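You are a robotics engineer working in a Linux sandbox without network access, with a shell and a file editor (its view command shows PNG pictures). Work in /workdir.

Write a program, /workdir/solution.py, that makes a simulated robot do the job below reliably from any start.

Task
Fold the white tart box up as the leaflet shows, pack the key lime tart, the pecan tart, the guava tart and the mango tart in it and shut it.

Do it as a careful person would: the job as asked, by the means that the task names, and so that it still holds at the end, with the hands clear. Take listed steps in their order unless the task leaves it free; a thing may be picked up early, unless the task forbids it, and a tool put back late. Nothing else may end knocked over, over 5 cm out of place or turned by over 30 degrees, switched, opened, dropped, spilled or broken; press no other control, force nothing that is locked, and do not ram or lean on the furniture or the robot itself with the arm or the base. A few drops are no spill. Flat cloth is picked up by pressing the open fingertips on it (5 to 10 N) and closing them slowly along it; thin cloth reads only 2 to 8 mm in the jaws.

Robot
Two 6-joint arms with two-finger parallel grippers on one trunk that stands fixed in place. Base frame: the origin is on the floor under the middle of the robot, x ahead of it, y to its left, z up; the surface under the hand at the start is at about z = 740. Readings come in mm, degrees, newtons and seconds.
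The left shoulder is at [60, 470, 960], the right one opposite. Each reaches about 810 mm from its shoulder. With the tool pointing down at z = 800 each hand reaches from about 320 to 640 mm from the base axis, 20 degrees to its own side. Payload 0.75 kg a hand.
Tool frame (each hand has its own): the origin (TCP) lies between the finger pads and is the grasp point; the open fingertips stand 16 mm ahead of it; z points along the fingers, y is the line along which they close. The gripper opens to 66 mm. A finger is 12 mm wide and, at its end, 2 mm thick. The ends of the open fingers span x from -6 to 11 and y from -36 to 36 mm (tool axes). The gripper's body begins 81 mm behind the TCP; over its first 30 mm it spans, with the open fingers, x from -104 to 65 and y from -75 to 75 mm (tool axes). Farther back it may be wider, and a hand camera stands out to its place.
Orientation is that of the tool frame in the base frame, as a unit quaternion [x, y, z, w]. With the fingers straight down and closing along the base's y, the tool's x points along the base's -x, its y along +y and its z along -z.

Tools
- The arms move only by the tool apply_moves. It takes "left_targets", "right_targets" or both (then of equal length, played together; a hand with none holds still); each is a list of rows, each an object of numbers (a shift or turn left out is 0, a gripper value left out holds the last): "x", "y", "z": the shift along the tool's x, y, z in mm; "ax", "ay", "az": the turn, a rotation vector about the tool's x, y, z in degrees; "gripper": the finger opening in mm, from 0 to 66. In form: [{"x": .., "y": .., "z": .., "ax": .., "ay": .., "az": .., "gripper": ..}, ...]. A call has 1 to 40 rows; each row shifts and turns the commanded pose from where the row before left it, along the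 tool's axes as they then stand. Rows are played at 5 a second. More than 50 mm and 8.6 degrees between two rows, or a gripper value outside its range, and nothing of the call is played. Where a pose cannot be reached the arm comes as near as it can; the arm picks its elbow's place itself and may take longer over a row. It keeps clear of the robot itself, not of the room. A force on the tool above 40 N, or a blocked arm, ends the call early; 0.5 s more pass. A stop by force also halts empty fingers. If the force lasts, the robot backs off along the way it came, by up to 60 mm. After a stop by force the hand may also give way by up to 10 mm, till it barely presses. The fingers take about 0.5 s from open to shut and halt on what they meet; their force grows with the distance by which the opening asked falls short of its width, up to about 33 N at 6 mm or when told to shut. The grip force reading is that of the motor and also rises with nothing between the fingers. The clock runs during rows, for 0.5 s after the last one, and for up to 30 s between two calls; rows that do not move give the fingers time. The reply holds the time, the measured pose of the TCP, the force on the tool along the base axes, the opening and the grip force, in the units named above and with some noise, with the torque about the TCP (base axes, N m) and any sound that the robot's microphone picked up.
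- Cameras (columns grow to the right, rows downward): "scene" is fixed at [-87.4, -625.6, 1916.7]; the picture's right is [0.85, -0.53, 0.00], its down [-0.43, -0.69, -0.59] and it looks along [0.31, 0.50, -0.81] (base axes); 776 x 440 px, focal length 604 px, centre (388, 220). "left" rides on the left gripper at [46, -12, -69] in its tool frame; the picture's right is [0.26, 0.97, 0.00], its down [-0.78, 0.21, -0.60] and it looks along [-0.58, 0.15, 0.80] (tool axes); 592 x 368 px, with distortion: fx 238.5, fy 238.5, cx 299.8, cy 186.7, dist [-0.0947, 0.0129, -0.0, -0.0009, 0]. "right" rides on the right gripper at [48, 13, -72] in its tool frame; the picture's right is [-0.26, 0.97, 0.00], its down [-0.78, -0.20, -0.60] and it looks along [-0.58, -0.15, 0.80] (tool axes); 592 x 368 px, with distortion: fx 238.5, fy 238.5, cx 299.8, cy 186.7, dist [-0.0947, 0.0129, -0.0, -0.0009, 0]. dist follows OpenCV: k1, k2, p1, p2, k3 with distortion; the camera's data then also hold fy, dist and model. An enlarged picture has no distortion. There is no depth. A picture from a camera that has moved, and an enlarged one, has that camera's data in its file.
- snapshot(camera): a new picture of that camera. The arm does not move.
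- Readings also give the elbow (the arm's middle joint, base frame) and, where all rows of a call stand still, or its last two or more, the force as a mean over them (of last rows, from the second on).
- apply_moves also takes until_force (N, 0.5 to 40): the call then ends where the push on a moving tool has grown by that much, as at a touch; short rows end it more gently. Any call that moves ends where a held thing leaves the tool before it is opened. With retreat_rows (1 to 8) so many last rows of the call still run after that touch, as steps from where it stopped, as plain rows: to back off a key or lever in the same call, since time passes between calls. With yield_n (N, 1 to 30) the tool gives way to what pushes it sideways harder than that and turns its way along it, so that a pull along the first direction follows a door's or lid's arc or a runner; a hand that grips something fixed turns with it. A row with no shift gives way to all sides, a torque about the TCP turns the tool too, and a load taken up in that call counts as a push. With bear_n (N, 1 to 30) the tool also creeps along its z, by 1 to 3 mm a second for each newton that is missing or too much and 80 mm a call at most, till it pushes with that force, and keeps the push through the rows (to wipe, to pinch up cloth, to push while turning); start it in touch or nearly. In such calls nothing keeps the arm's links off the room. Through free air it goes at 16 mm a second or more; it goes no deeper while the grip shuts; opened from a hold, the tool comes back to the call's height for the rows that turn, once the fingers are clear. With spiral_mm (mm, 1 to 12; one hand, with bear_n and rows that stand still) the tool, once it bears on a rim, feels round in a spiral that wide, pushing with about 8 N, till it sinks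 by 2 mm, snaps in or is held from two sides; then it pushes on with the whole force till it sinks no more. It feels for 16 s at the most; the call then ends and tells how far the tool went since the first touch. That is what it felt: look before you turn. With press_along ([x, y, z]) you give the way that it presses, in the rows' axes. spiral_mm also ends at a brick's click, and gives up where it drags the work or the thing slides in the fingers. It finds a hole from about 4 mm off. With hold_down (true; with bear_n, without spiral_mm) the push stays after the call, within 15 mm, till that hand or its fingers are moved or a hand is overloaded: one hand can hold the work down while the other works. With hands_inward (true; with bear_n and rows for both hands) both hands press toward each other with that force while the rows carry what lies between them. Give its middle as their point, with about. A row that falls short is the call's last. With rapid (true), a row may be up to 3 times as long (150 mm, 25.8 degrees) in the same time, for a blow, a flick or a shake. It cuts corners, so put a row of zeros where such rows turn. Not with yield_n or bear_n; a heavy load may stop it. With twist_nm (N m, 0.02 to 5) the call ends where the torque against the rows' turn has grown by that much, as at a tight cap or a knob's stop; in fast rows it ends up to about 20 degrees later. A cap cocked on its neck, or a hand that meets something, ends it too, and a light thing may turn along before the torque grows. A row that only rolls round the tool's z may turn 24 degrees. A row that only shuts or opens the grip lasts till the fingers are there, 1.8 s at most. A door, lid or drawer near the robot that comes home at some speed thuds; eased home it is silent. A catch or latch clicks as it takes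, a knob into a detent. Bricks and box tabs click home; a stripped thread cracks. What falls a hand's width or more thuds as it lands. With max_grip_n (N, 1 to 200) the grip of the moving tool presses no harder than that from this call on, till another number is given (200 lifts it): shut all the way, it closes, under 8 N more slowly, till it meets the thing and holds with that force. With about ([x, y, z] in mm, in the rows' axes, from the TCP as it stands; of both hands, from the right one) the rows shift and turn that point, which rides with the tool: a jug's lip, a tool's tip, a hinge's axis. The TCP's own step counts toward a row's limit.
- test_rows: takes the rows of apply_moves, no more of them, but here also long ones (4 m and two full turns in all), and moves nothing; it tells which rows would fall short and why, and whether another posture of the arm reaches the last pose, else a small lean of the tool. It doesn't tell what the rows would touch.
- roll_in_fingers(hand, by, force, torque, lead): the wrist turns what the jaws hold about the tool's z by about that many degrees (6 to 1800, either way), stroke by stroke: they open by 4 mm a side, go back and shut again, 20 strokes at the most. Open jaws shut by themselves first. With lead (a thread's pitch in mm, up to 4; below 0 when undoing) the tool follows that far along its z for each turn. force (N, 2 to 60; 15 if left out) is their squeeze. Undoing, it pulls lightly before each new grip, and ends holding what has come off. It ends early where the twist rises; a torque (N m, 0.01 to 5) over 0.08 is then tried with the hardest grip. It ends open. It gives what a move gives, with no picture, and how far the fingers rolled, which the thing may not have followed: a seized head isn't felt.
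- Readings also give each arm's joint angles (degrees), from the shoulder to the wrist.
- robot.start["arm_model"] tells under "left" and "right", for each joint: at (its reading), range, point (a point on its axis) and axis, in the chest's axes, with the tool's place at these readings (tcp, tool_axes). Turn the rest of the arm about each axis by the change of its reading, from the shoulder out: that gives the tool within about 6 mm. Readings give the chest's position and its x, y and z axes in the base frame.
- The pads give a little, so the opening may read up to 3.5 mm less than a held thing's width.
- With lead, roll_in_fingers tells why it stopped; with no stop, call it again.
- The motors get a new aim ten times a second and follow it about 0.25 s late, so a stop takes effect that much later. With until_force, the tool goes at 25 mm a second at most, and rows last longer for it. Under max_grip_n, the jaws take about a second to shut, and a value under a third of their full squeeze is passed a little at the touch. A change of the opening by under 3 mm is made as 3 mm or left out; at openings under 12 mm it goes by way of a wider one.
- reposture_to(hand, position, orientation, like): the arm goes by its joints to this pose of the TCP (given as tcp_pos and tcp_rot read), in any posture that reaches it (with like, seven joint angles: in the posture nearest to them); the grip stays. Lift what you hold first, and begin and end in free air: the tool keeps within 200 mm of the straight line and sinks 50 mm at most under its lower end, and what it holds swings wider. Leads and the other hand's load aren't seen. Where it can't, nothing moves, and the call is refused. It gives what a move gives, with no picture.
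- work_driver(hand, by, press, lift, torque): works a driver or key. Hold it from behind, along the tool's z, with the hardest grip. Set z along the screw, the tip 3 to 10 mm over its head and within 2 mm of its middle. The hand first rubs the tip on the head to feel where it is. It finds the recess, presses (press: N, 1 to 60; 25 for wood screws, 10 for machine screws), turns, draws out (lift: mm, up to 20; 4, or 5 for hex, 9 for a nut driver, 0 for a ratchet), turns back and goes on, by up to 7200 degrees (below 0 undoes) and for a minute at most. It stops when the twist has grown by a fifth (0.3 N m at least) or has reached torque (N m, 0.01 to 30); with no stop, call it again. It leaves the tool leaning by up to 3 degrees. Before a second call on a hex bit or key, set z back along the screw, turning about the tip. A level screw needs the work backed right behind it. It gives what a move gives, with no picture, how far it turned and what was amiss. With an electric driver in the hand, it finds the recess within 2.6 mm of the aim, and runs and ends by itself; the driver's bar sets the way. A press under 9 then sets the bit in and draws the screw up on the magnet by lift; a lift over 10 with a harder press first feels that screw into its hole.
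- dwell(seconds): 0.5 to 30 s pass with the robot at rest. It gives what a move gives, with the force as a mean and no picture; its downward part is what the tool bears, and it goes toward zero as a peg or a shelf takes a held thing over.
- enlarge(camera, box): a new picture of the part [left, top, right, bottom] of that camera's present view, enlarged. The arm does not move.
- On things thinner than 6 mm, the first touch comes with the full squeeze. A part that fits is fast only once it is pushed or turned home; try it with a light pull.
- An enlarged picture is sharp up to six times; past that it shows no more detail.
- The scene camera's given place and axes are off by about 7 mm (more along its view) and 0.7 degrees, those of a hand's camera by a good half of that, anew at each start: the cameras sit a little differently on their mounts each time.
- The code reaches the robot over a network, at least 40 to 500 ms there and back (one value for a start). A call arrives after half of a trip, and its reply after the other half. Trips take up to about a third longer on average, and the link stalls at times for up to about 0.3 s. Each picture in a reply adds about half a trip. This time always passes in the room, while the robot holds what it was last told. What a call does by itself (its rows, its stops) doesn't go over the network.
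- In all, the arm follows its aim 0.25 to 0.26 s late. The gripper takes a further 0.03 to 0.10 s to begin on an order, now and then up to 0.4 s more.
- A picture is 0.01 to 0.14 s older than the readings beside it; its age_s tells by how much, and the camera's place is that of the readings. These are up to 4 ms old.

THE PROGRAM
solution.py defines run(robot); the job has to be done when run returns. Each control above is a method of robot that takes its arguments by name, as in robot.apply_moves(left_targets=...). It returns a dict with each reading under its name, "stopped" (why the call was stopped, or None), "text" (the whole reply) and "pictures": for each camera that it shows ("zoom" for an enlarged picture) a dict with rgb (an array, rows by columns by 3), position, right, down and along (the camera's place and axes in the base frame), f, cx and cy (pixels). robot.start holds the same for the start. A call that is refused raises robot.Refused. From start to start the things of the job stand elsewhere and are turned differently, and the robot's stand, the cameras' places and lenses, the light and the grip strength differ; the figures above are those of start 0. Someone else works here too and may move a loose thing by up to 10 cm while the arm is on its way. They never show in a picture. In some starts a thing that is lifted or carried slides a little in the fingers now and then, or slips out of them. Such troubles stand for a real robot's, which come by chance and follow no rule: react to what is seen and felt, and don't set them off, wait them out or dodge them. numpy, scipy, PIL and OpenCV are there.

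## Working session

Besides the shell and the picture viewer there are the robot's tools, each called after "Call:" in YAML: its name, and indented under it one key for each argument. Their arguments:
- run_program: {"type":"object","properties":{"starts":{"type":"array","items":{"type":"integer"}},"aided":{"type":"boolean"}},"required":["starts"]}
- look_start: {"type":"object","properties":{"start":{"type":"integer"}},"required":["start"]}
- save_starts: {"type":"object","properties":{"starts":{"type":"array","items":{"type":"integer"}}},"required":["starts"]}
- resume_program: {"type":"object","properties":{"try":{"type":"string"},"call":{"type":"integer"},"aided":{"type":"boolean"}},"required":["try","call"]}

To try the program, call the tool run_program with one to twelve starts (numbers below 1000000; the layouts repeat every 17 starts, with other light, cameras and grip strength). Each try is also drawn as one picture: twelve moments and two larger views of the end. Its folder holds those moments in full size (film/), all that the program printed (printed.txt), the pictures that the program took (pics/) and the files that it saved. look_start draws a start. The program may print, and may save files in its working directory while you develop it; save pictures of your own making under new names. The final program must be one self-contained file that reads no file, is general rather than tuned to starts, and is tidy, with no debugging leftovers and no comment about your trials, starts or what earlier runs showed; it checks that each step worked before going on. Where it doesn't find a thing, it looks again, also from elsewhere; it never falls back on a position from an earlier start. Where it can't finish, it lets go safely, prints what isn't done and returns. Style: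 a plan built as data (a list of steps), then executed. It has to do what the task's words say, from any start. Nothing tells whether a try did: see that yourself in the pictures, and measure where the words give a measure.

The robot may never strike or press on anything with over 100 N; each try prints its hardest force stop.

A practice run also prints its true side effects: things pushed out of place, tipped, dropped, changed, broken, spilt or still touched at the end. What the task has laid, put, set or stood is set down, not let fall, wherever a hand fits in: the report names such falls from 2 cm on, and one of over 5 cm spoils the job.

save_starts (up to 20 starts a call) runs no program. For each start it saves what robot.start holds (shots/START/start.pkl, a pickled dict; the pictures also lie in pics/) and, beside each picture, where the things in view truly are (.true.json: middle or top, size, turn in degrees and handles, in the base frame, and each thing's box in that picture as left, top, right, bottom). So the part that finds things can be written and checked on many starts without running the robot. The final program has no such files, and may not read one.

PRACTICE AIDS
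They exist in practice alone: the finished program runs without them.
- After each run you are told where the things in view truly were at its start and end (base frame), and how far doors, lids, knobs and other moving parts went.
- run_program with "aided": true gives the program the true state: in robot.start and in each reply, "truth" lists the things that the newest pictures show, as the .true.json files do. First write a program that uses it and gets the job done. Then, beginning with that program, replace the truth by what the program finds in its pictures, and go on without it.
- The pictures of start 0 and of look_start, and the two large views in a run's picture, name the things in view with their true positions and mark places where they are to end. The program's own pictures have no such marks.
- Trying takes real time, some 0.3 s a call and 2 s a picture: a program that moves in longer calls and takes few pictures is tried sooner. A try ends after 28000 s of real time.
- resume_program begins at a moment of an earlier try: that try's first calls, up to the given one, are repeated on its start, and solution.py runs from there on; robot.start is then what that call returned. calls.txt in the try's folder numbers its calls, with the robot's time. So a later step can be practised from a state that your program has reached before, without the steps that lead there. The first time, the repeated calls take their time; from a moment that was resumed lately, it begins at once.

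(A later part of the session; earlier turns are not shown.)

Call:
resume_program:
  try: "034_start13"
  call: 126
  aided: true

```text
start 13: the program ran to its end; ended at 357 s after 19 calls; force stops 0; side effects: none; picture: runs/036_start13/film.png
truly, at the start (base frame, mm): white tart box middle [410.0, 72.0, 741.0], turned -7.0 degrees; key lime tart middle [544.0, -239.0, 754.0], turned 113.0 degrees; white tart box inside top [410.0, 74.0, 743.0], turned -7.0 degrees; pecan tart middle [511.0, -164.0, 754.0], turned 138.0 degrees; guava tart middle [469.0, -272.0, 754.0], turned 163.0 degrees; mango tart middle [436.0, -196.0, 754.0], turned -172.0 degrees; small baking tin middle [490.0, -218.0, 744.0], turned 113.0 degrees; white tart box left side middle [292.0, 87.0, 741.0], turned to 0.0 degrees (shut 90.0, open 0.0); white tart box left front ear middle [279.0, -20.0, 741.0], turned to -0.0 degrees (shut 90.0, open 0.0); white tart box left back ear middle [306.0, 194.0, 741.0], turned to 0.0 degrees (shut 90.0, open 0.0); white tart box inner wall middle [389.0, -94.0, 741.0], turned to -0.0 degrees (shut 90.0, open 0.0); white tart box front wall middle [396.0, -35.0, 741.0], turned to -0.0 degrees (shut 90.0, open 0.0); white tart box wall top middle [392.0, -65.0, 741.0], turned to -0.0 degrees (shut 90.0, open 0.0); white tart box back wall middle [423.0, 180.0, 741.0], turned to -0.0 degrees (shut 90.0, open 0.0); white tart box left lid wing middle [330.0, 299.0, 741.0], turned to 0.0 degrees (shut 90.0, open 0.0); white tart box right front ear middle [513.0, -49.0, 741.0], turned to -0.0 degrees (shut 90.0, open 0.0)
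truly, at the end (base frame, mm): white tart box middle [331.0, 145.0, 741.0], turned 2.0 degrees; key lime tart middle [544.0, -239.0, 754.0], turned 113.0 degrees; white tart box inside top [331.0, 147.0, 743.0], turned 2.0 degrees; pecan tart middle [511.0, -164.0, 754.0], turned 138.0 degrees; mango tart middle [436.0, -196.0, 754.0], turned -172.0 degrees; white tart box inner wall middle [335.0, 54.0, 806.0], turned to -0.2 degrees (shut 90.0, open 0.0); white tart box wall top middle [335.0, 33.0, 786.0], turned to 85.3 degrees (shut 90.0, open 0.0); white tart box front wall middle [335.0, 47.0, 762.0], turned to 51.7 degrees (shut 90.0, open 0.0); white tart box left front ear middle [265.0, 59.0, 774.0], turned to 81.2 degrees (shut 90.0, open 0.0); white tart box right front ear middle [403.0, 64.0, 773.0], turned to 80.2 degrees (shut 90.0, open 0.0); white tart box left back ear middle [258.0, 225.0, 774.0], turned to 81.7 degrees (shut 90.0, open 0.0); white tart box right back ear middle [396.0, 230.0, 773.0], turned to 82.2 degrees (shut 90.0, open 0.0); white tart box back wall middle [327.0, 253.0, 741.0], turned to 0.0 degrees (shut 90.0, open 0.0); white tart box left side middle [233.0, 141.0, 767.0], turned to 76.5 degrees (shut 90.0, open 0.0); white tart box right side middle [428.0, 149.0, 768.0], turned to 78.0 degrees (shut 90.0, open 0.0); white tart box lid middle [323.0, 356.0, 741.0], turned to -0.0 degrees (shut 90.0, open 0.0)
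truly, parts that move: white tart box left side turns from 90 (shut) to 0 (open) degrees: 0 at the start, 0 to 91.5 on the way, 76.5 at the end; white tart box left front ear turns from 90 (shut) to 0 (open) degrees: -0 at the start, -0 to 121.3 on the way, 81.2 at the end; white tart box left back ear turns from 90 (shut) to 0 (open) degrees: 0 at the start, 0 to 82 on the way, 81.7 at the end; white tart box inner wall turns from 90 (shut) to 0 (open) degrees: -0 at the start, -2.7 to 13.8 on the way, -0.2 at the end; white tart box front wall turns from 90 (shut) to 0 (open) degrees: -0 at the start, -0 to 93.1 on the way, 51.7 at the end; white tart box wall top turns from 90 (shut) to 0 (open) degrees: -0 at the start, -0 to 95.5 on the way, 85.3 at the end; white tart box back wall turns from 90 (shut) to 0 (open) degrees: -0 at the start, -0 to -0 on the way, 0 at the end; white tart box left lid wing turns from 90 (shut) to 0 (open) degrees: 0 at the start, 0 to 0 on the way, 0 at the end
#127 t=322.7 R [   0.9 -123.7   30.1] e=[-2.1  1.7  1. ] F=[-2.5 -4.   3. ] w=65.8 | box 328,114,0 1 t0 ls=76.1 lfe=81.2 iw=-0.9 fw=18.5 wt=67.3 rfe=80.2 rs=77.5
#128 t=325.9 R [  5.1 -80.3  54.3] e=[ 2.1 -1.2 -1.5] F=[ 0.2 -4.1 -5.5] w=65.9 | box 328,114,0 1 t0 ls=76.1 lfe=81.2 iw=-0.9 fw=55.3 wt=68.0 rfe=80.2 rs=77.5
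#129 t=327.7 R [  4.5 -62.7  62.4] e=[ 1.5 -1.2  0.9] F=[ -4.4 -10.7   3.6] w=65.9 | box 328,114,0 1 t0 ls=75.1 lfe=98.4 iw=-0.9 fw=82.9 wt=66.6 rfe=97.6 rs=75.9
#131 t=330.4 R [  3.  -61.4  61.9] e=[0.2 0.4 0.4] F=[ -2.6 -10.2   3. ] w=65.9 | box 328,114,0 1 t0 ls=75.3 lfe=101.6 iw=-0.9 fw=85.1 wt=65.9 rfe=100.8 rs=76.1
#132 t=332.1 R [ -0.2 -63.8  54. ] e=[-3.1  4.2  0.7] F=[-2.8 -8.2  5.5] w=42.6 | box 328,114,0 1 t0 ls=78.6 lfe=114.4 iw=1.2 fw=91.2 wt=69.4 rfe=112.1 rs=79.8
#133 t=333.8 R [ -0.  -61.7  51.3] e=[-3.   5.4  7.1] F=[ -6.3 -16.   14.7] w=41.9 | box 328,114,0 1 t0 ls=81.6 lfe=119.9 iw=7.2 fw=93.1 wt=69.8 rfe=117.1 rs=82.3
#134 t=335.5 R [  0.4 -61.3  51.1] e=[-2.6  7.  15.1] F=[ -9.6 -22.   18.8] w=39.8 | box 328,115,0 1 t0 ls=83.2 lfe=120.8 iw=10.6 fw=92.7 wt=70.9 rfe=118.1 rs=83.5
#135 t=336.9 R [  0.7 -61.6  51.8] e=[-2.5 10.  23. ] F=[-11.4 -25.5  21.6] w=38.2 | box 328,115,0 1 t0 ls=84.1 lfe=121.2 iw=13.8 fw=92.4 wt=70.6 rfe=118.6 rs=84.2
#138 t=342.5 R [  0.8 -71.2  50.2] e=[-0.4 15.7 26.4] F=[-4.5 -5.6 15.2] w=23.0 | box 328,125,0 2 t0 ls=91.5 lfe=120.5 iw=2.1 fw=90.8 wt=91.2 rfe=118.8 rs=91.4
#139 t=343.8 R [  1.3 -73.5  51.2] e=[ 0.2 18.  29.8] F=[-6.9 -6.2 18.2] w=18.2 | box 328,125,0 2 t0 ls=91.5 lfe=120.0 iw=-1.8 fw=90.3 wt=94.4 rfe=118.2 rs=91.4
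#140 t=345.4 R [  1.3 -74.6  51.5] e=[ 0.1 18.6 30.4] F=[-4.7 -4.8 19.3] w=16.2 | box 328,125,0 2 t0 ls=91.5 lfe=119.7 iw=-2.6 fw=90.1 wt=95.3 rfe=117.9 rs=91.4
#141 t=352.1 R [  1.3 -75.6  52.1] e=[ 0.2 17.6 31. ] F=[-5.2 -5.3 21.1] w=14.1 | box 328,125,0 2 t0 ls=91.5 lfe=119.3 iw=-2.7 fw=89.9 wt=95.5 rfe=117.5 rs=91.4
#142 t=353.8 R [  0.9 -97.5  48.5] e=[ 4.7 12.  27.4] F=[-5.1 -9.4 18.8] w=59.5 | box 332,142,0 2 t0 ls=91.5 lfe=119.2 iw=-2.5 fw=89.9 wt=95.3 rfe=117.1 rs=91.4
#143 t=355.3 R [  -1.  -113.6   87.8] e=[ 1.6 -1.5 -3.3] F=[-0.4 -0.6 -3.9] w=59.6 | box 331,145,0 2 t0 ls=76.5 lfe=81.3 fw=51.7 wt=85.4 rfe=80.3 rs=78.0
```

```bash
cd /workdir; ls; ls dev runs; wc -l dev/*.py; cat dev/mk.sh; cat dev/last.sh
```

```text
__pycache__
dev
pics
runs
shots
solution.py
start0
dev:
cal.py
cal2.py
cal3.py
cal4.py
chk.py
core.py
devrig.py
exp.py
fing.py
fitj.py
fitj2.py
fitk.py
hand.py
last.sh
lib0.py
mk.sh
mock.py
mont.py
plot.py
rect.py
steps.py
vision.py

runs:
002_start13
003_start13
004_start13
005_start13
005_start6
006_start13
007_start13
008_start13
009_start13
010_start13
010_start6
011_start13
012_start13
013_start13
014_start13
015_start13
016_start13
017_start13
018_start13
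019_start13
020_start13
021_start13
022_start13
023_start13
024_start13
025_start13
026_start13
027_start13
028_start13
029_start13
030_start13
031_start13
032_start13
033_start13
034_start13
035_start13
036_start13
   36 dev/cal.py
   30 dev/cal2.py
   39 dev/cal3.py
   36 dev/cal4.py
   23 dev/chk.py
  169 dev/core.py
  101 dev/devrig.py
    5 dev/exp.py
   18 dev/fing.py
   25 dev/fitj.py
   30 dev/fitj2.py
   25 dev/fitk.py
   30 dev/hand.py
   93 dev/lib0.py
   39 dev/mock.py
   10 dev/mont.py
   16 dev/plot.py
   26 dev/rect.py
  130 dev/steps.py
  110 dev/vision.py
  991 total
#!/bin/bash
cd /workdir; cat > dev/exp.py; cat dev/core.py $(ls dev/vision.py 2>/dev/null) dev/hand.py dev/devrig.py dev/steps.py dev/exp.py > solution.py; python3 dev/mock.py $1 2>&1 | tail -${2:-12}
#!/bin/bash
rm -f /tmp/a.png; cd /workdir; d=$(ls -d runs/* | tail -1); echo $d; [ -n "$3" ] && cat $d/printed.txt | cut -c1-260
f=$(ls $d/pics/*.png | grep -v /000_ | tail -${1:-6}); [ -n "$f" ] && python3 dev/mont.py /tmp/a.png ${4:-2} ${2:-0.7} $f; echo $f | sed "s#$d/pics/##g"
```

```bash
cd /workdir; cat dev/steps.py
```

```text
def cs(a): return np.cos(np.radians(a)),np.sin(np.radians(a))
class Bx:
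    def __init__(s,d): s.o,s.R=d.boxpose()
    def P(s,*p): return s.o+s.R@np.array(p,float)
    def V(s,*v): return s.R@np.array(v,float)
    def T(s,lean,y):
        a=np.hypot(*lean); return s.R@frame(np.r_[np.array(lean)/max(a,1e-9)*cs(a)[1],-cs(a)[0]],np.array(y,float))
def up(d,h,dz):
    p,R=d.arm[h].tip(d.arm[h].q); return (p+[0,0,dz],R)
def hold(d,h,x,y,R=None,force=14,above=90):
    b=Bx(d); R=R if R is not None else (b.T((0,35),(-1,0,0)) if h=='right' else b.T((0,-30),(1,0,0)))
    c=min([(-3,0,0),(9,0,0)],key=lambda c:(R@c)[2])
    d.go(**{h:[at(b.P(x,y,above),R,c,66),at(b.P(x,y,14),R,c)]},free=True,quiet=True)
    d.go(**{h:[at(b.P(x,y,3),R,c)]+[at(b.P(x,y,3),R,c,None,(0,0,-f)) for f in (force/2,force)]},step=5)
def side(d,s,y0=60,top=140,first=True):
    b=Bx(d); C=np.array([(-3,33*s,0),(9,33*s,0.)])
    def edge(x,z,roll,yaw,scoop,F=None,g=None):
        R=rot(Z,-s*yaw)@rot(Y,s*scoop)@rot(X,-roll)@frame(-Z,X); c=C@R.T
        return (b.P(s*(x-(s*c[:,0]).min()),y0-c[:,1].mean(),z-c[:,2].min()),b.R@R,g,None if F is None else b.V(s*F[0],F[1],F[2]))
    d.go(left=[edge(154,70,-2,10,5,None,66),edge(154,10,-2,10,5)],free=True)
    d.go(left=[edge(152,0,-2,10,5),edge(152,0,-2,10,5,(0,0,-3))],step=4)
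    d.go(left=[edge(144,0,-2,10,5,(0,0,-3))]+[edge(144,0,-2,10,5,(-f,0,-3)) for f in (2,4,6)],step=3)
    d.go(left=[edge(144,0,25,10,5,(-6,0,-3))],spin=3)
    d.go(left=[edge(143.5,0,25,y,k,(-6,0,-3)) for y,k in ((2,8),(-3,12),(-6,16))],spin=3)
    def arc(a,f=4):
        c,n=cs(a); u=np.array([c,n]); N=np.array([n,-c]); ov=min(5+a/8,13)
        p=[91.4,1.5]+1.5*N+(52.8*u-ov*np.array(cs(74)) if a<74 else (52.8-ov)*u)
        F=-f*(N if a>74 else np.array(cs(-16)))
        return edge(p[0],max(p[1],0),25,-6,16,(F[0],0,F[1]))
    d.go(left=[arc(a) for a in (10,15,20,30)],step=3)
    d.go(left=[arc(a) for a in range(40,91,10)],step=6)
    d.go(left=[arc(a) for a in (100,110,120,130,top)],step=6)
    d.call('dwell',seconds=4); d.show(['left'])
    d.go(left=[arc(a,1) for a in range(top-10,69,-10)],step=8)
    d.go(left=[edge(120,75,25,-6,16)])
def ang(d,name): return d.T[name]['now']
def carry(d,h,s,to,yaw,y0=50):
    b=Bx(d); a=min(ang(d,'right side' if s>0 else 'left side')+4,90); c,n=cs(a)
    R=b.T((-s*(90-a),0),(1,0,0)); P=lambda r:b.P(s*(91.4+r*c),y0,1.5+r*n)
    d.go(**{h:[(P(90),R,50),(P(32),R)]},free=True,quiet=True)
    d.go(**{h:[(None,None,0)]*4},quiet=True)
    Q=rot(Z,yaw)@b.R.T; p=np.r_[to,740]+Q@(P(32)-b.o)
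    d.go(**{h:[(p,Q@R)]},step=12,spin=3)
    if type(d.robot).__name__=='Mock': d.boxpose=lambda:(np.r_[to,740.],rot(Z,yaw))
    d.go(**{h:[(None,None,40)]*3+[(p-60*(Q@R)[:,2],None)]})
def ear(d,h,s,e,top=142,r=38,z=33,flip=1,lean=0):
    """e=+1 back ear, -1 front ear"""
    b=Bx(d); c,n=cs(89)
    u=np.array([s*c,0,n]); H=np.array([s*91.4,76.4 if e>0 else -80,1.5]); inward=np.array([-s*n,0,c])
    def pose(t,height=z,g=None):
        ct,st=cs(t); rad=e*Y*ct+inward*st
        R=frame(-u*cs(lean)[0]+rad*cs(lean)[1],np.cross(-u,flip*rad))
        return (b.P(*(H+u*height+rad*r))-3*flip*b.R@rad,b.R@R,g)
    swing(d,h,*pose(0,75)[:2]); d.go(**{h:[pose(0,72,36),pose(0)]},free=True,spin=7)
    d.go(**{h:[pose(0,z,0)]*4},quiet=True,max_grip_n=15)
    for ts in ((10,20,30,40,50),(60,70,80,90,100),(110,120,130,top)): d.go(**{h:[pose(t) for t in ts]},spin=6)
    d.call('dwell',seconds=4); d.show([h])
    d.go(**{h:[pose(t) for t in range(top-10,84,-10)]},spin=7)
    d.go(**{h:[pose(85,z,20)]*3+[pose(85,75)]})

def swing(d,h,tip,R,q6=None):
    """to a pose by joint interpolation, so that the wrist's roll goes the way that stays in range"""
    a=d.arm[h]; q=a.joints(np.array(tip,float),R,np.r_[a.q[:5],0])
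    n=int(max(np.abs(q-a.q).max()/6,np.linalg.norm(a.tip(q)[0]-a.tip(a.q)[0])/25))+1
    d.go(**{h:[a.tip(a.q+(q-a.q)*k/n) for k in range(1,n+1)]},step=45,spin=8,quiet=True)
def walk(d,h,b,n,t,sg,e,along):
    """get a fingertip under the flat edge at distance e along n"""
    n,t=np.array(n,float),np.array(t,float); C=np.array([(-3,33*sg,0),(9,33*sg,0.)])
    def P(x,z,roll,yaw,scoop,F=None,g=None):
        R=rot(np.cross(t,n),yaw)@rot(np.cross(Z,n),scoop)@rot(np.cross(Z,t),roll)@frame(-Z,sg*n); c=C@R.T
        return (b.P(*(n*(x-(c@n).min())+t*(along-(c@t).mean())+Z*(z-c[:,2].min()))),b.R@R,g,None if F is None else b.V(*(n*F[0]+Z*F[1])))
    go=lambda w,**kw: d.go(**{h:w},**kw)
    swing(d,h,*P(e+10,75,-2,10,5)[:2])
    go([P(e+10,60,-2,10,5,None,66),P(e+10,10,-2,10,5)],free=True,quiet=True)
    go([P(e+8,0,-2,10,5),P(e+8,0,-2,10,5,(0,-3)),P(e,0,-2,10,5,(0,-3))]+[P(e,0,-2,10,5,(-f,-3)) for f in (2,4,6)],step=3)
    go([P(e,0,25,10,5,(-6,-3))],spin=3)
    go([P(e-.5,0,25,y,k,(-6,-3)) for y,k in ((2,8),(-3,12),(-6,16))],spin=3)
    return P
def F_(b,y,z,lean,w,finger=0,F=None):
    return at(b.P(0,y,z),b.T((0,lean),(0,1,0)),(3,finger*w/2,0),w,F if F is None else b.V(0,*F))
def pin(d,y,lean,force):
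    b=Bx(d); R=b.T((0,-lean),(0,1,0)); P=lambda z,F=None:(b.P(3,y,z+1),R,0,F)
    p=d.arm['left'].tip(d.arm['left'].q)[0]
    if p[2]<760: d.go(left=[(p+[0,0,5],None),(p+[0,0,45],None)],quiet=True)
    else: swing(d,'left',*P(80)[:2])
    d.go(left=[P(45),P(12)],free=True,quiet=True)
    d.go(left=[P(3),P(3,(0,0,-force))],step=5)
def pt(fw,T,r,out=0):
    c,n=cs(fw); C,N=cs(fw+T); return -83.2-53*c-r*C-out*N, 1.5+53*n+r*N-out*C
def precrease(d):
    pin(d,25,28,16)
    b=Bx(d); P=walk(d,'right',b,-Y,X,-1,192.7,0)
    d.go(right=[P(191,0,25,-6,28,(-4,-2)),P(188,0,20,-6,40,(-2,-1))],spin=3)
    d.go(right=[P(183,2,10,0,42),P(179,4,0,0,42)],step=4)
    pin(d,-112,38,18); b=Bx(d)
    d.go(right=[F_(b,*pt(0,T,44,2),42,w,-1) for T,w in ((25,66),(40,60),(55,50))],step=6)
    d.go(right=[F_(b,*pt(0,T,44,2),42,w,-1) for T,w in ((70,35),(88,22))],step=6)
    d.call('dwell',seconds=2); d.show()
    d.go(right=[F_(b,*pt(0,T,44,2),42,w,-1) for T,w in ((70,30),(50,30),(35,30))]+[F_(b,-205,25,42,30,-1),F_(b,-205,25,42,0)],step=8)
def precrease2(d):
    pin(d,25,28,22); b=Bx(d)
    d.go(right=[F_(b,*pt(0,T,42,4),42,0) for T in (35,50,65,80,95,110)],step=6)
    d.go(right=[F_(b,*pt(0,T,42,4),l,0) for T,l in ((125,35),(140,28),(150,22),(160,18))],step=6)
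    d.call('dwell',seconds=4); d.show()
    d.go(right=[F_(b,*pt(0,T,42,4),l,0) for T,l in ((140,25),(120,30),(100,30),(80,30))]+[F_(b,-160,45,30,0)],step=8)
def pinchlift(d):
    b=Bx(d)
    d.go(right=[F_(b,-160,75,15,0),F_(b,-138,75,3,50),F_(b,-138,36,3,50)],free=True)
    d.go(right=[F_(b,-138,36,3,0)]*4,max_grip_n=200)
    arc=lambda f,w=0:F_(b,-138+53*(1-cs(f)[0]),36+53*cs(f)[1],3,w)
    d.go(right=[arc(f) for f in (10,20,30,40,50)],step=6)
    d.call('dwell',seconds=2)
    d.go(right=[arc(40),arc(30),arc(30,30),arc(30,66),arc(30,66)],step=6)
def roll(d):
    b=Bx(d); d.mute=('back',)
    def over(p,r=33,F=None):
        c,n=cs(p); y=-81+r*n-2*c; z=54.5+r*c+2*n; lean=np.interp(p,(65,90,120,150,180),(36,28,18,10,6))
        return F_(b,y,z,lean,min(66,(y+86)/cs(lean)[0]),1,F or (5+max(0,-c)*2,-4*n))
    def arc(a,r=38,lean=42): c,n=cs(a); return F_(b,-83.2-r*c-1.5*n,1.5+r*n-1.5*c,lean,66,-1,(4*n,4*c))
    d.go(right=[F_(b,-155,14,42,66,-1),F_(b,-150,7,42,66,-1)],free=True)
    d.go(right=[arc(a) for a in (15,30,45,60)],step=6)
    d.go(right=[arc(a) for a in (70,80,88)],step=6); d.settle('right')
    for ps in ((65,75),(85,95),(105,115),(125,135)): d.go(right=[over(p) for p in ps],step=5,spin=3)
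    d.call('snapshot',camera='right')
    d.go(left=[up(d,'left',15),(b.P(0,60,110),None)],quiet=True)
    for ps in ((145,155),(165,172),(178,)): d.go(right=[over(p,F=(0,0)) for p in ps],step=5,spin=3)
    d.go(right=[(None,None,0)]*5,max_grip_n=200); d.relax('right')
    d.go(right=[(None,None,60)]*4)
    d.go(right=[up(d,'right',70)])
```

```bash
cd /workdir; cat dev/devrig.py; cat dev/core.py
```

```text
import pickle, os, time
np.set_printoptions(precision=1, suppress=True, linewidth=170)
class Rig:
    mute=()
    def __init__(s,robot,resume=None):
        s.robot=robot; s.T={}; s.n=0; s.states={}
        s.arm={h:Arm(h,robot.start) for h in SIDES} if resume is None else None
        if resume:
            import glob
            st=pickle.load(open(glob.glob(f'/workdir/runs/{resume[0]}_*/states.pkl')[0],'rb'))
            s.states={k:v for k,v in st.items() if k<=resume[1]}
            s.n=resume[1]; a,s.T=pickle.loads(st[s.n]); s.arm={}
            for h in SIDES: s.arm[h]=Arm.__new__(Arm); s.arm[h].__dict__.update(a[h])
        s.take(robot.start,0)
    def take(s,r,n=1):
        s.n+=n; s.last=r
        for t in r.get('truth',[]) or []:
            t=dict(t,n=s.n); s.T[t['name'].replace('white tart box ','')]=t
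        if 'left_tcp_pos' in r:
            for a in s.arm.values(): a.read(r)
        s.keep(); return r
    def keep(s):
        s.states[s.n]=pickle.dumps(({h:a.__dict__ for h,a in s.arm.items()},s.T)); pickle.dump(s.states,open('states.pkl','wb'))
    def call(s,name,**kw): return s.take(getattr(s.robot,name)(**kw))
    def dense(s,h,way,step,spin):
        a=s.arm[h]; p,R=a.tip(a.q); out=[]; f0=getattr(a,'push',np.zeros(3))
        for w in way:
            q=p if w[0] is None else np.array(w[0],float); Q=R if len(w)<2 or w[1] is None else w[1]; g=w[2] if len(w)>2 else None; f=np.array(w[3],float) if len(w)>3 and w[3] is not None else np.zeros(3)
            v=rotvec(R.T@Q); n=max(1,int(np.ceil(max(np.linalg.norm(q-p)/step,np.linalg.norm(v)/spin,np.linalg.norm(f-f0)/4)-1e-6)))
            out+=[(p+(q-p)*k/n,R@turn(v*k/n),g,f0+(f-f0)*k/n) for k in range(1,n+1)]; p,R,f0=q,Q,f
        a.push=f0
        return out
    def go(s,left=None,right=None,step=25,spin=5,free=False,quiet=False,**kw):
        P={h:s.dense(h,v,step,spin) for h,v in (('left',left),('right',right)) if v}
        n=max(map(len,P.values()))
        P={h:s.arm[h].rows(v+[v[-1]]*(n-len(v))) for h,v in P.items()}
        worst=99; low=99
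        for i in range(n):
            Q=[(P[h][i][1][0] if h in P else s.arm[h].q) for h in SIDES]; T=[s.arm[h].tip(q) for h,q in zip(SIDES,Q)]; T=[(p-TIP*R[:,2],R) for p,R in T]
            W=[P[h][i][0].get('gripper',s.arm[h].width) if h in P else s.arm[h].width for h in SIDES]
            if i%2==0 or i==n-1: worst=min(worst,hands_apart(T,W))
            for h,(p,R),w in zip(SIDES,T,W): low=min(low,(box_points(hand_boxes(h,w)[:5],2)@R.T+p)[:,2].min()-740)
        if worst<12 or low<5: print(f'WARN before #{s.n+1}: hands {worst:.0f} apart, body {low:.0f} over table')
        for i in range(0,n,40):
            r=s.call('apply_moves',**{h+'_targets':[a for a,b in v[i:i+40]] for h,v in P.items()},**kw)
            for h,v in P.items(): a=s.arm[h]; a.q,a.way,a.aim=v[i:i+40][-1][1]
            if r['stopped'] or 'out of reach' in r['text']:
                print('STOP',r['stopped'],[l for l in r['text'].split('\n') if 'reach' in l])
                for h in P: a=s.arm[h]; a.q=a.q_read.copy(); a.aim=(a.p_read,a.R_read); a.push=np.zeros(3); a.extra=np.zeros(6)
                break
            extra=[l for l in r['text'].split('\n') if not l.startswith(('left_','right_','time','chest','left joints','right joints','stops so'))]
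            if extra: print('TEXT',extra)
        if not quiet: s.show(P)
        if free:
            for h in P: s.arm[h].learn(0.6)
        s.keep(); return r
    def settle(s,h,tries=3,tol=0.8,limit=14,quiet=False):
        a=s.arm[h]; a.extra=getattr(a,'extra',np.zeros(6))
        for k in range(tries):
            if np.linalg.norm(a.tip(a.q)[0]-a.tip(a.q_read)[0])<tol: break
            a.extra=a.extra+0.9*(a.q-a.q_read); m=np.linalg.norm(a.tip(a.q+a.extra)[0]-a.tip(a.q)[0])
            a.extra*=min(1,limit/m)
            s.go(**{h:[(None,None,None,getattr(a,'push',None))]*2},quiet=True)
        if not quiet: s.show([h])
    def relax(s,h): s.arm[h].extra=np.zeros(6)
    def show(s,hs=SIDES):
        o=f"#{s.n} t={s.last.get('time')}"
        for h in hs:
            a=s.arm[h]; p,R=a.tip(a.q_read); c,C=a.tip(a.q)
            o+=f" {h[0].upper()} {s.tobox(p)} e={p-c} F={a.force} w={a.width}"
        print(o,'|',s.angles())
    def angles(s):
        b=s.T.get('white tart box'); o=f"box {b['centre'][0]:.0f},{b['centre'][1]:.0f},{b['centre'][2]-741:.0f} {b['yaw']:.0f} t{b['tilt']} " if b else ''
        return o+' '.join(f"{''.join(w[0] for w in k.split()) if k!='lid' else k}={t['now']:.1f}" for k,t in s.T.items() if 'now' in t and t['n']==s.n and abs(t["now"])>0.25 and not any(w in k for w in s.mute))
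    def boxpose(s):
        if 'inside' not in s.T: return np.zeros(3),np.eye(3)
        t=s.T['inside']; o,R=np.array(t['top'])-[0,0,3],rot(Z,t['yaw']); o[2]=740
        N={k:v for k,v in {'front wall':(0,-83.2),'right side':(91.4,-1.7),'left side':(-91.4,-1.7),'back wall':(0,79.8)}.items() if k in s.T and s.T[k]['n']==t['n']}
        if len(N)<3: return o,R
        A=np.array(list(N.values())); P=np.array([s.T[k]['pivot'][:2] for k in N]); a,b=A-A.mean(0),P-P.mean(0)
        R=rot(Z,np.degrees(np.arctan2((a[:,0]*b[:,1]-a[:,1]*b[:,0]).sum(),(a*b).sum())))
        return np.r_[P.mean(0)-R[:2,:2]@A.mean(0),740],R
    def tobox(s,p):
        o,R=s.boxpose(); return R.T@(p-o)
    def B(s,*p):
        o,R=s.boxpose(); return o+R@np.array(p,float)
    def tool(s,lean,y):
        """lean: (x,y) of the direction in which the fingers point, in degrees from straight down; y: closing direction; box axes"""
        o,R=s.boxpose(); a=np.hypot(*lean)
        z=np.r_[np.array(lean)/max(a,1e-9)*np.sin(np.radians(a)),-np.cos(np.radians(a))]
        return R@frame(z,np.array(y,float))
    def zoom(s,p,half=110,camera='scene'):
        c=s.cam; d=np.array(p)-c['position']; z=d@c['along']; u=c['cx']+c['f']*(d@c['right'])/z; v=c['cy']+c['f']*(d@c['down'])/z; w=half*c['f']/z
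        return s.call('enlarge',camera='scene',box=[int(max(0,u-w)),int(max(0,v-w*.57)),int(min(776,u+w)),int(min(440,v+w*.57))])
def rig(robot,start,resume=None):
    d=Rig(robot,resume)
    if start==13:
        for h,c in (('left',[-0.66,-0.48,0.37,1.95,0.76,-3.68,3.65,1.09,-2.47]),('right',[-0.42,-0.05,-0.11,0.96,1.66,0.9,5.06,1.68,-2.59])): d.arm[h].offsets,d.arm[h].shift=np.array(c[:6]),np.array(c[6:])
    d.cam=pickle.load(open(f'/workdir/shots/{start}/start.pkl','rb'))['pictures']['scene']; return d

def at(p,R,off,g=None,f=None): return (np.array(p,float)-R@np.array(off,float),R,g,f)
import numpy as np, cv2
from scipy.spatial.transform import Rotation
from scipy.optimize import least_squares

SIDES = ('left', 'right')
X, Y, Z = np.eye(3)
MIRROR = np.diag([1., -1, 1])
DOWN = np.diag([-1., 1, -1])
TIP = 16.


def unit(v):
    v = np.asarray(v, float)
    return v / np.linalg.norm(v)


def rot(axis, deg):
    k = unit(axis)
    c, s = np.cos(np.radians(deg)), np.sin(np.radians(deg))
    return c * np.eye(3) + s * np.array([[0, -k[2], k[1]], [k[2], 0, -k[0]], [-k[1], k[0], 0]]) + (1 - c) * np.outer(k, k)


def rotvec(R):
    return np.degrees(Rotation.from_matrix(R).as_rotvec())


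def turn(v):
    return Rotation.from_rotvec(np.radians(v)).as_matrix()


def frame(z, y):
    z = unit(z)
    y = unit(np.asarray(y, float) - z * (z @ y))
    return np.column_stack([np.cross(y, z), y, z])


SHOULDER = np.array([60., -470, 960])
UPPER, FORE, WRIST = np.array([60., 0, 300]), 300., 199.8
LIMITS = np.array([[-175, 175], [-104, 70], [2, 178], [-175, 175], [-105, 126], [-175, 175]], float)
STRAIGHT = np.array([[0, 0, 1.], [0, 1, 0], [-1, 0, 0]])


def links(side, q):
    """Tool pose, joint axes and points on them; the left arm is the mirror image of the right."""
    R1 = rot(Z, q[0])
    elbow = SHOULDER + R1 @ rot(Y, q[1]) @ UPPER
    R3 = R1 @ rot(Y, q[1] + q[2] - 90)
    wrist = elbow + R3[:, 0] * FORE
    R4 = R3 @ rot(X, q[3])
    R6 = R4 @ rot(Y, q[4]) @ rot(X, q[5])
    p, R = wrist + R6[:, 0] * WRIST, R6 @ STRAIGHT
    axes = np.array([Z, R1[:, 1], R1[:, 1], R3[:, 0], R4[:, 1], R6[:, 0]])
    points = np.array([SHOULDER, SHOULDER, elbow, wrist, wrist, wrist])
    if side == 'left':
        return MIRROR @ p, MIRROR @ R @ MIRROR, -axes @ MIRROR, points @ MIRROR
    return p, R, axes, points


def forward(side, q):
    return links(side, q)[:2]


def inverse(side, p, R, near=None):
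    if side == 'left':
        p, R = MIRROR @ p, MIRROR @ R @ MIRROR
    R6 = R @ STRAIGHT.T
    w = p - R6[:, 0] * WRIST - SHOULDER
    d, upper = np.linalg.norm(w), np.linalg.norm(UPPER)
    if d > upper + FORE - 1 or d < 100:
        return None
    rise = np.degrees(np.arcsin(w[2] / d))
    a = np.degrees(np.arccos((upper ** 2 + d * d - FORE ** 2) / (2 * upper * d)))
    b = np.degrees(np.arccos((FORE ** 2 + d * d - upper ** 2) / (2 * FORE * d)))
    q1 = np.degrees(np.arctan2(w[1], w[0]))
    q2 = 90 - rise - a - np.degrees(np.arctan2(UPPER[0], UPPER[2]))
    M = (rot(Z, q1) @ rot(Y, b - rise)).T @ R6
    q = np.r_[q1, q2, b - rise + 90 - q2, np.degrees([np.arctan2(M[1, 0], -M[2, 0]), np.arccos(np.clip(M[0, 0], -1, 1)),
                                                      np.arctan2(M[0, 1], M[0, 2])])]
    if near is None:
        return q
    both = [near + (v - near + 180) % 360 - 180 for v in (q, q + [0, 0, 0, 180, -2 * q[4], 180])]
    return min(both, key=lambda v: np.abs(v - near).sum())


def weight_torque(side, q):
    p, R, axes, points = links(side, q)
    masses = ((1, 0.8, (points[1] + points[2]) / 2), (3, 0.9, (points[2] + points[3]) / 2), (5, 1.0, points[3] + R[:, 2] * 80))
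    torque = np.zeros(6)
    for last, mass, centre in masses:
        torque[:last + 1] += np.einsum('ij,ij->i', axes, np.cross(centre - points, -Z * mass * 9.81e-3))[:last + 1]
    return torque


SAG = np.array([0, -0.125, -0.05, 0, 0, 0])
FRICTION = np.array([0.16, 1.05, 0.38, 0.13, 0.14, 0.17])


STIFFNESS = np.array([130, 190, 280, 60, 130, 30.])


def lead(side, q, way, push=None):
    """How far the joints' command has to lie ahead of q, against weight and friction and to push with a force."""
    g = weight_torque(side, q)
    friction = FRICTION.copy()
    friction[1] += 0.07 * (g[1] - 7.3)
    ahead = SAG * g + friction * way
    if push is not None:
        p, R, axes, points = links(side, q)
        ahead += np.degrees(np.cross(axes, p + TIP * R[:, 2] - points) @ push / 1000 / STIFFNESS)
    return ahead


class Unreachable(Exception):
    pass


class Arm:
    """One arm: keeps track of its commanded pose and turns paths of the fingertips into rows."""

    def __init__(self, side, reading):
        self.side = side
        self.offsets, self.shift = np.zeros(6), np.zeros(3)
        self.read(reading)
        self.q = self.q_read.copy()
        self.way = np.array([0, 0.35, 0, 0, 0, 0])
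        self.aim = forward(side, self.q + lead(side, self.q, self.way))
        self.grip = self.width

    def read(self, reading):
        s = self.side
        q = np.array(reading[s + '_joint angles'], float)[[0, 1, 3, 4, 5, 6]]
        self.R_read = Rotation.from_quat(reading[s + '_tcp_rot']).as_matrix()
        self.p_read = np.array(reading[s + '_tcp_pos'], float)
        fine = inverse(s, self.p_read, self.R_read, q)
        self.q_read = fine if fine is not None and np.abs(fine - q).max() < 0.6 else q
        self.width, self.moment = reading[s + '_width'], np.array(reading[s + '_moment'], float)
        self.force = np.array(reading.get(s + '_mean force', reading[s + '_force']), float)

    def tip(self, q):
        p, R = forward(self.side, q + self.offsets)
        return p + self.shift + TIP * R[:, 2], R

    def joints(self, tip, R, near):
        q = inverse(self.side, tip - self.shift - TIP * R[:, 2], R, near + self.offsets)
        q = None if q is None else q - self.offsets
        if q is None or np.any(q < LIMITS[:, 0] + 2) or np.any(q > LIMITS[:, 1] - 2):
            raise Unreachable(f'{self.side} hand cannot reach {np.round(tip)} {q}')
        return q

    def rows(self, path):
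        """path: one (tip, R, grip) a row. Gives (row, state) pairs."""
        q, way, (p, R), out = self.q, self.way, self.aim, []
        for tip, Q, grip, push in path:
            new = self.joints(tip, Q, q)
            way = np.clip(way + (new - q) / 0.06, -1, 1)
            q = new
            p1, R1 = forward(self.side, q + lead(self.side, q, way, push) + getattr(self, 'extra', 0))
            row = dict(zip(('x', 'y', 'z', 'ax', 'ay', 'az'), map(float, np.r_[R.T @ (p1 - p), rotvec(R.T @ R1)])))
            if grip is not None:
                row['gripper'] = float(grip)
            p, R = p1, R1
            out.append((row, (q, way, (p, R))))
        return out

    def learn(self, gain):
        """After a move through free air, put the miss down to the tracked command."""
        now = inverse(self.side, *self.aim, self.q)
        if now is not None:
            self.aim = forward(self.side, now + gain * (self.q_read - self.q))
```

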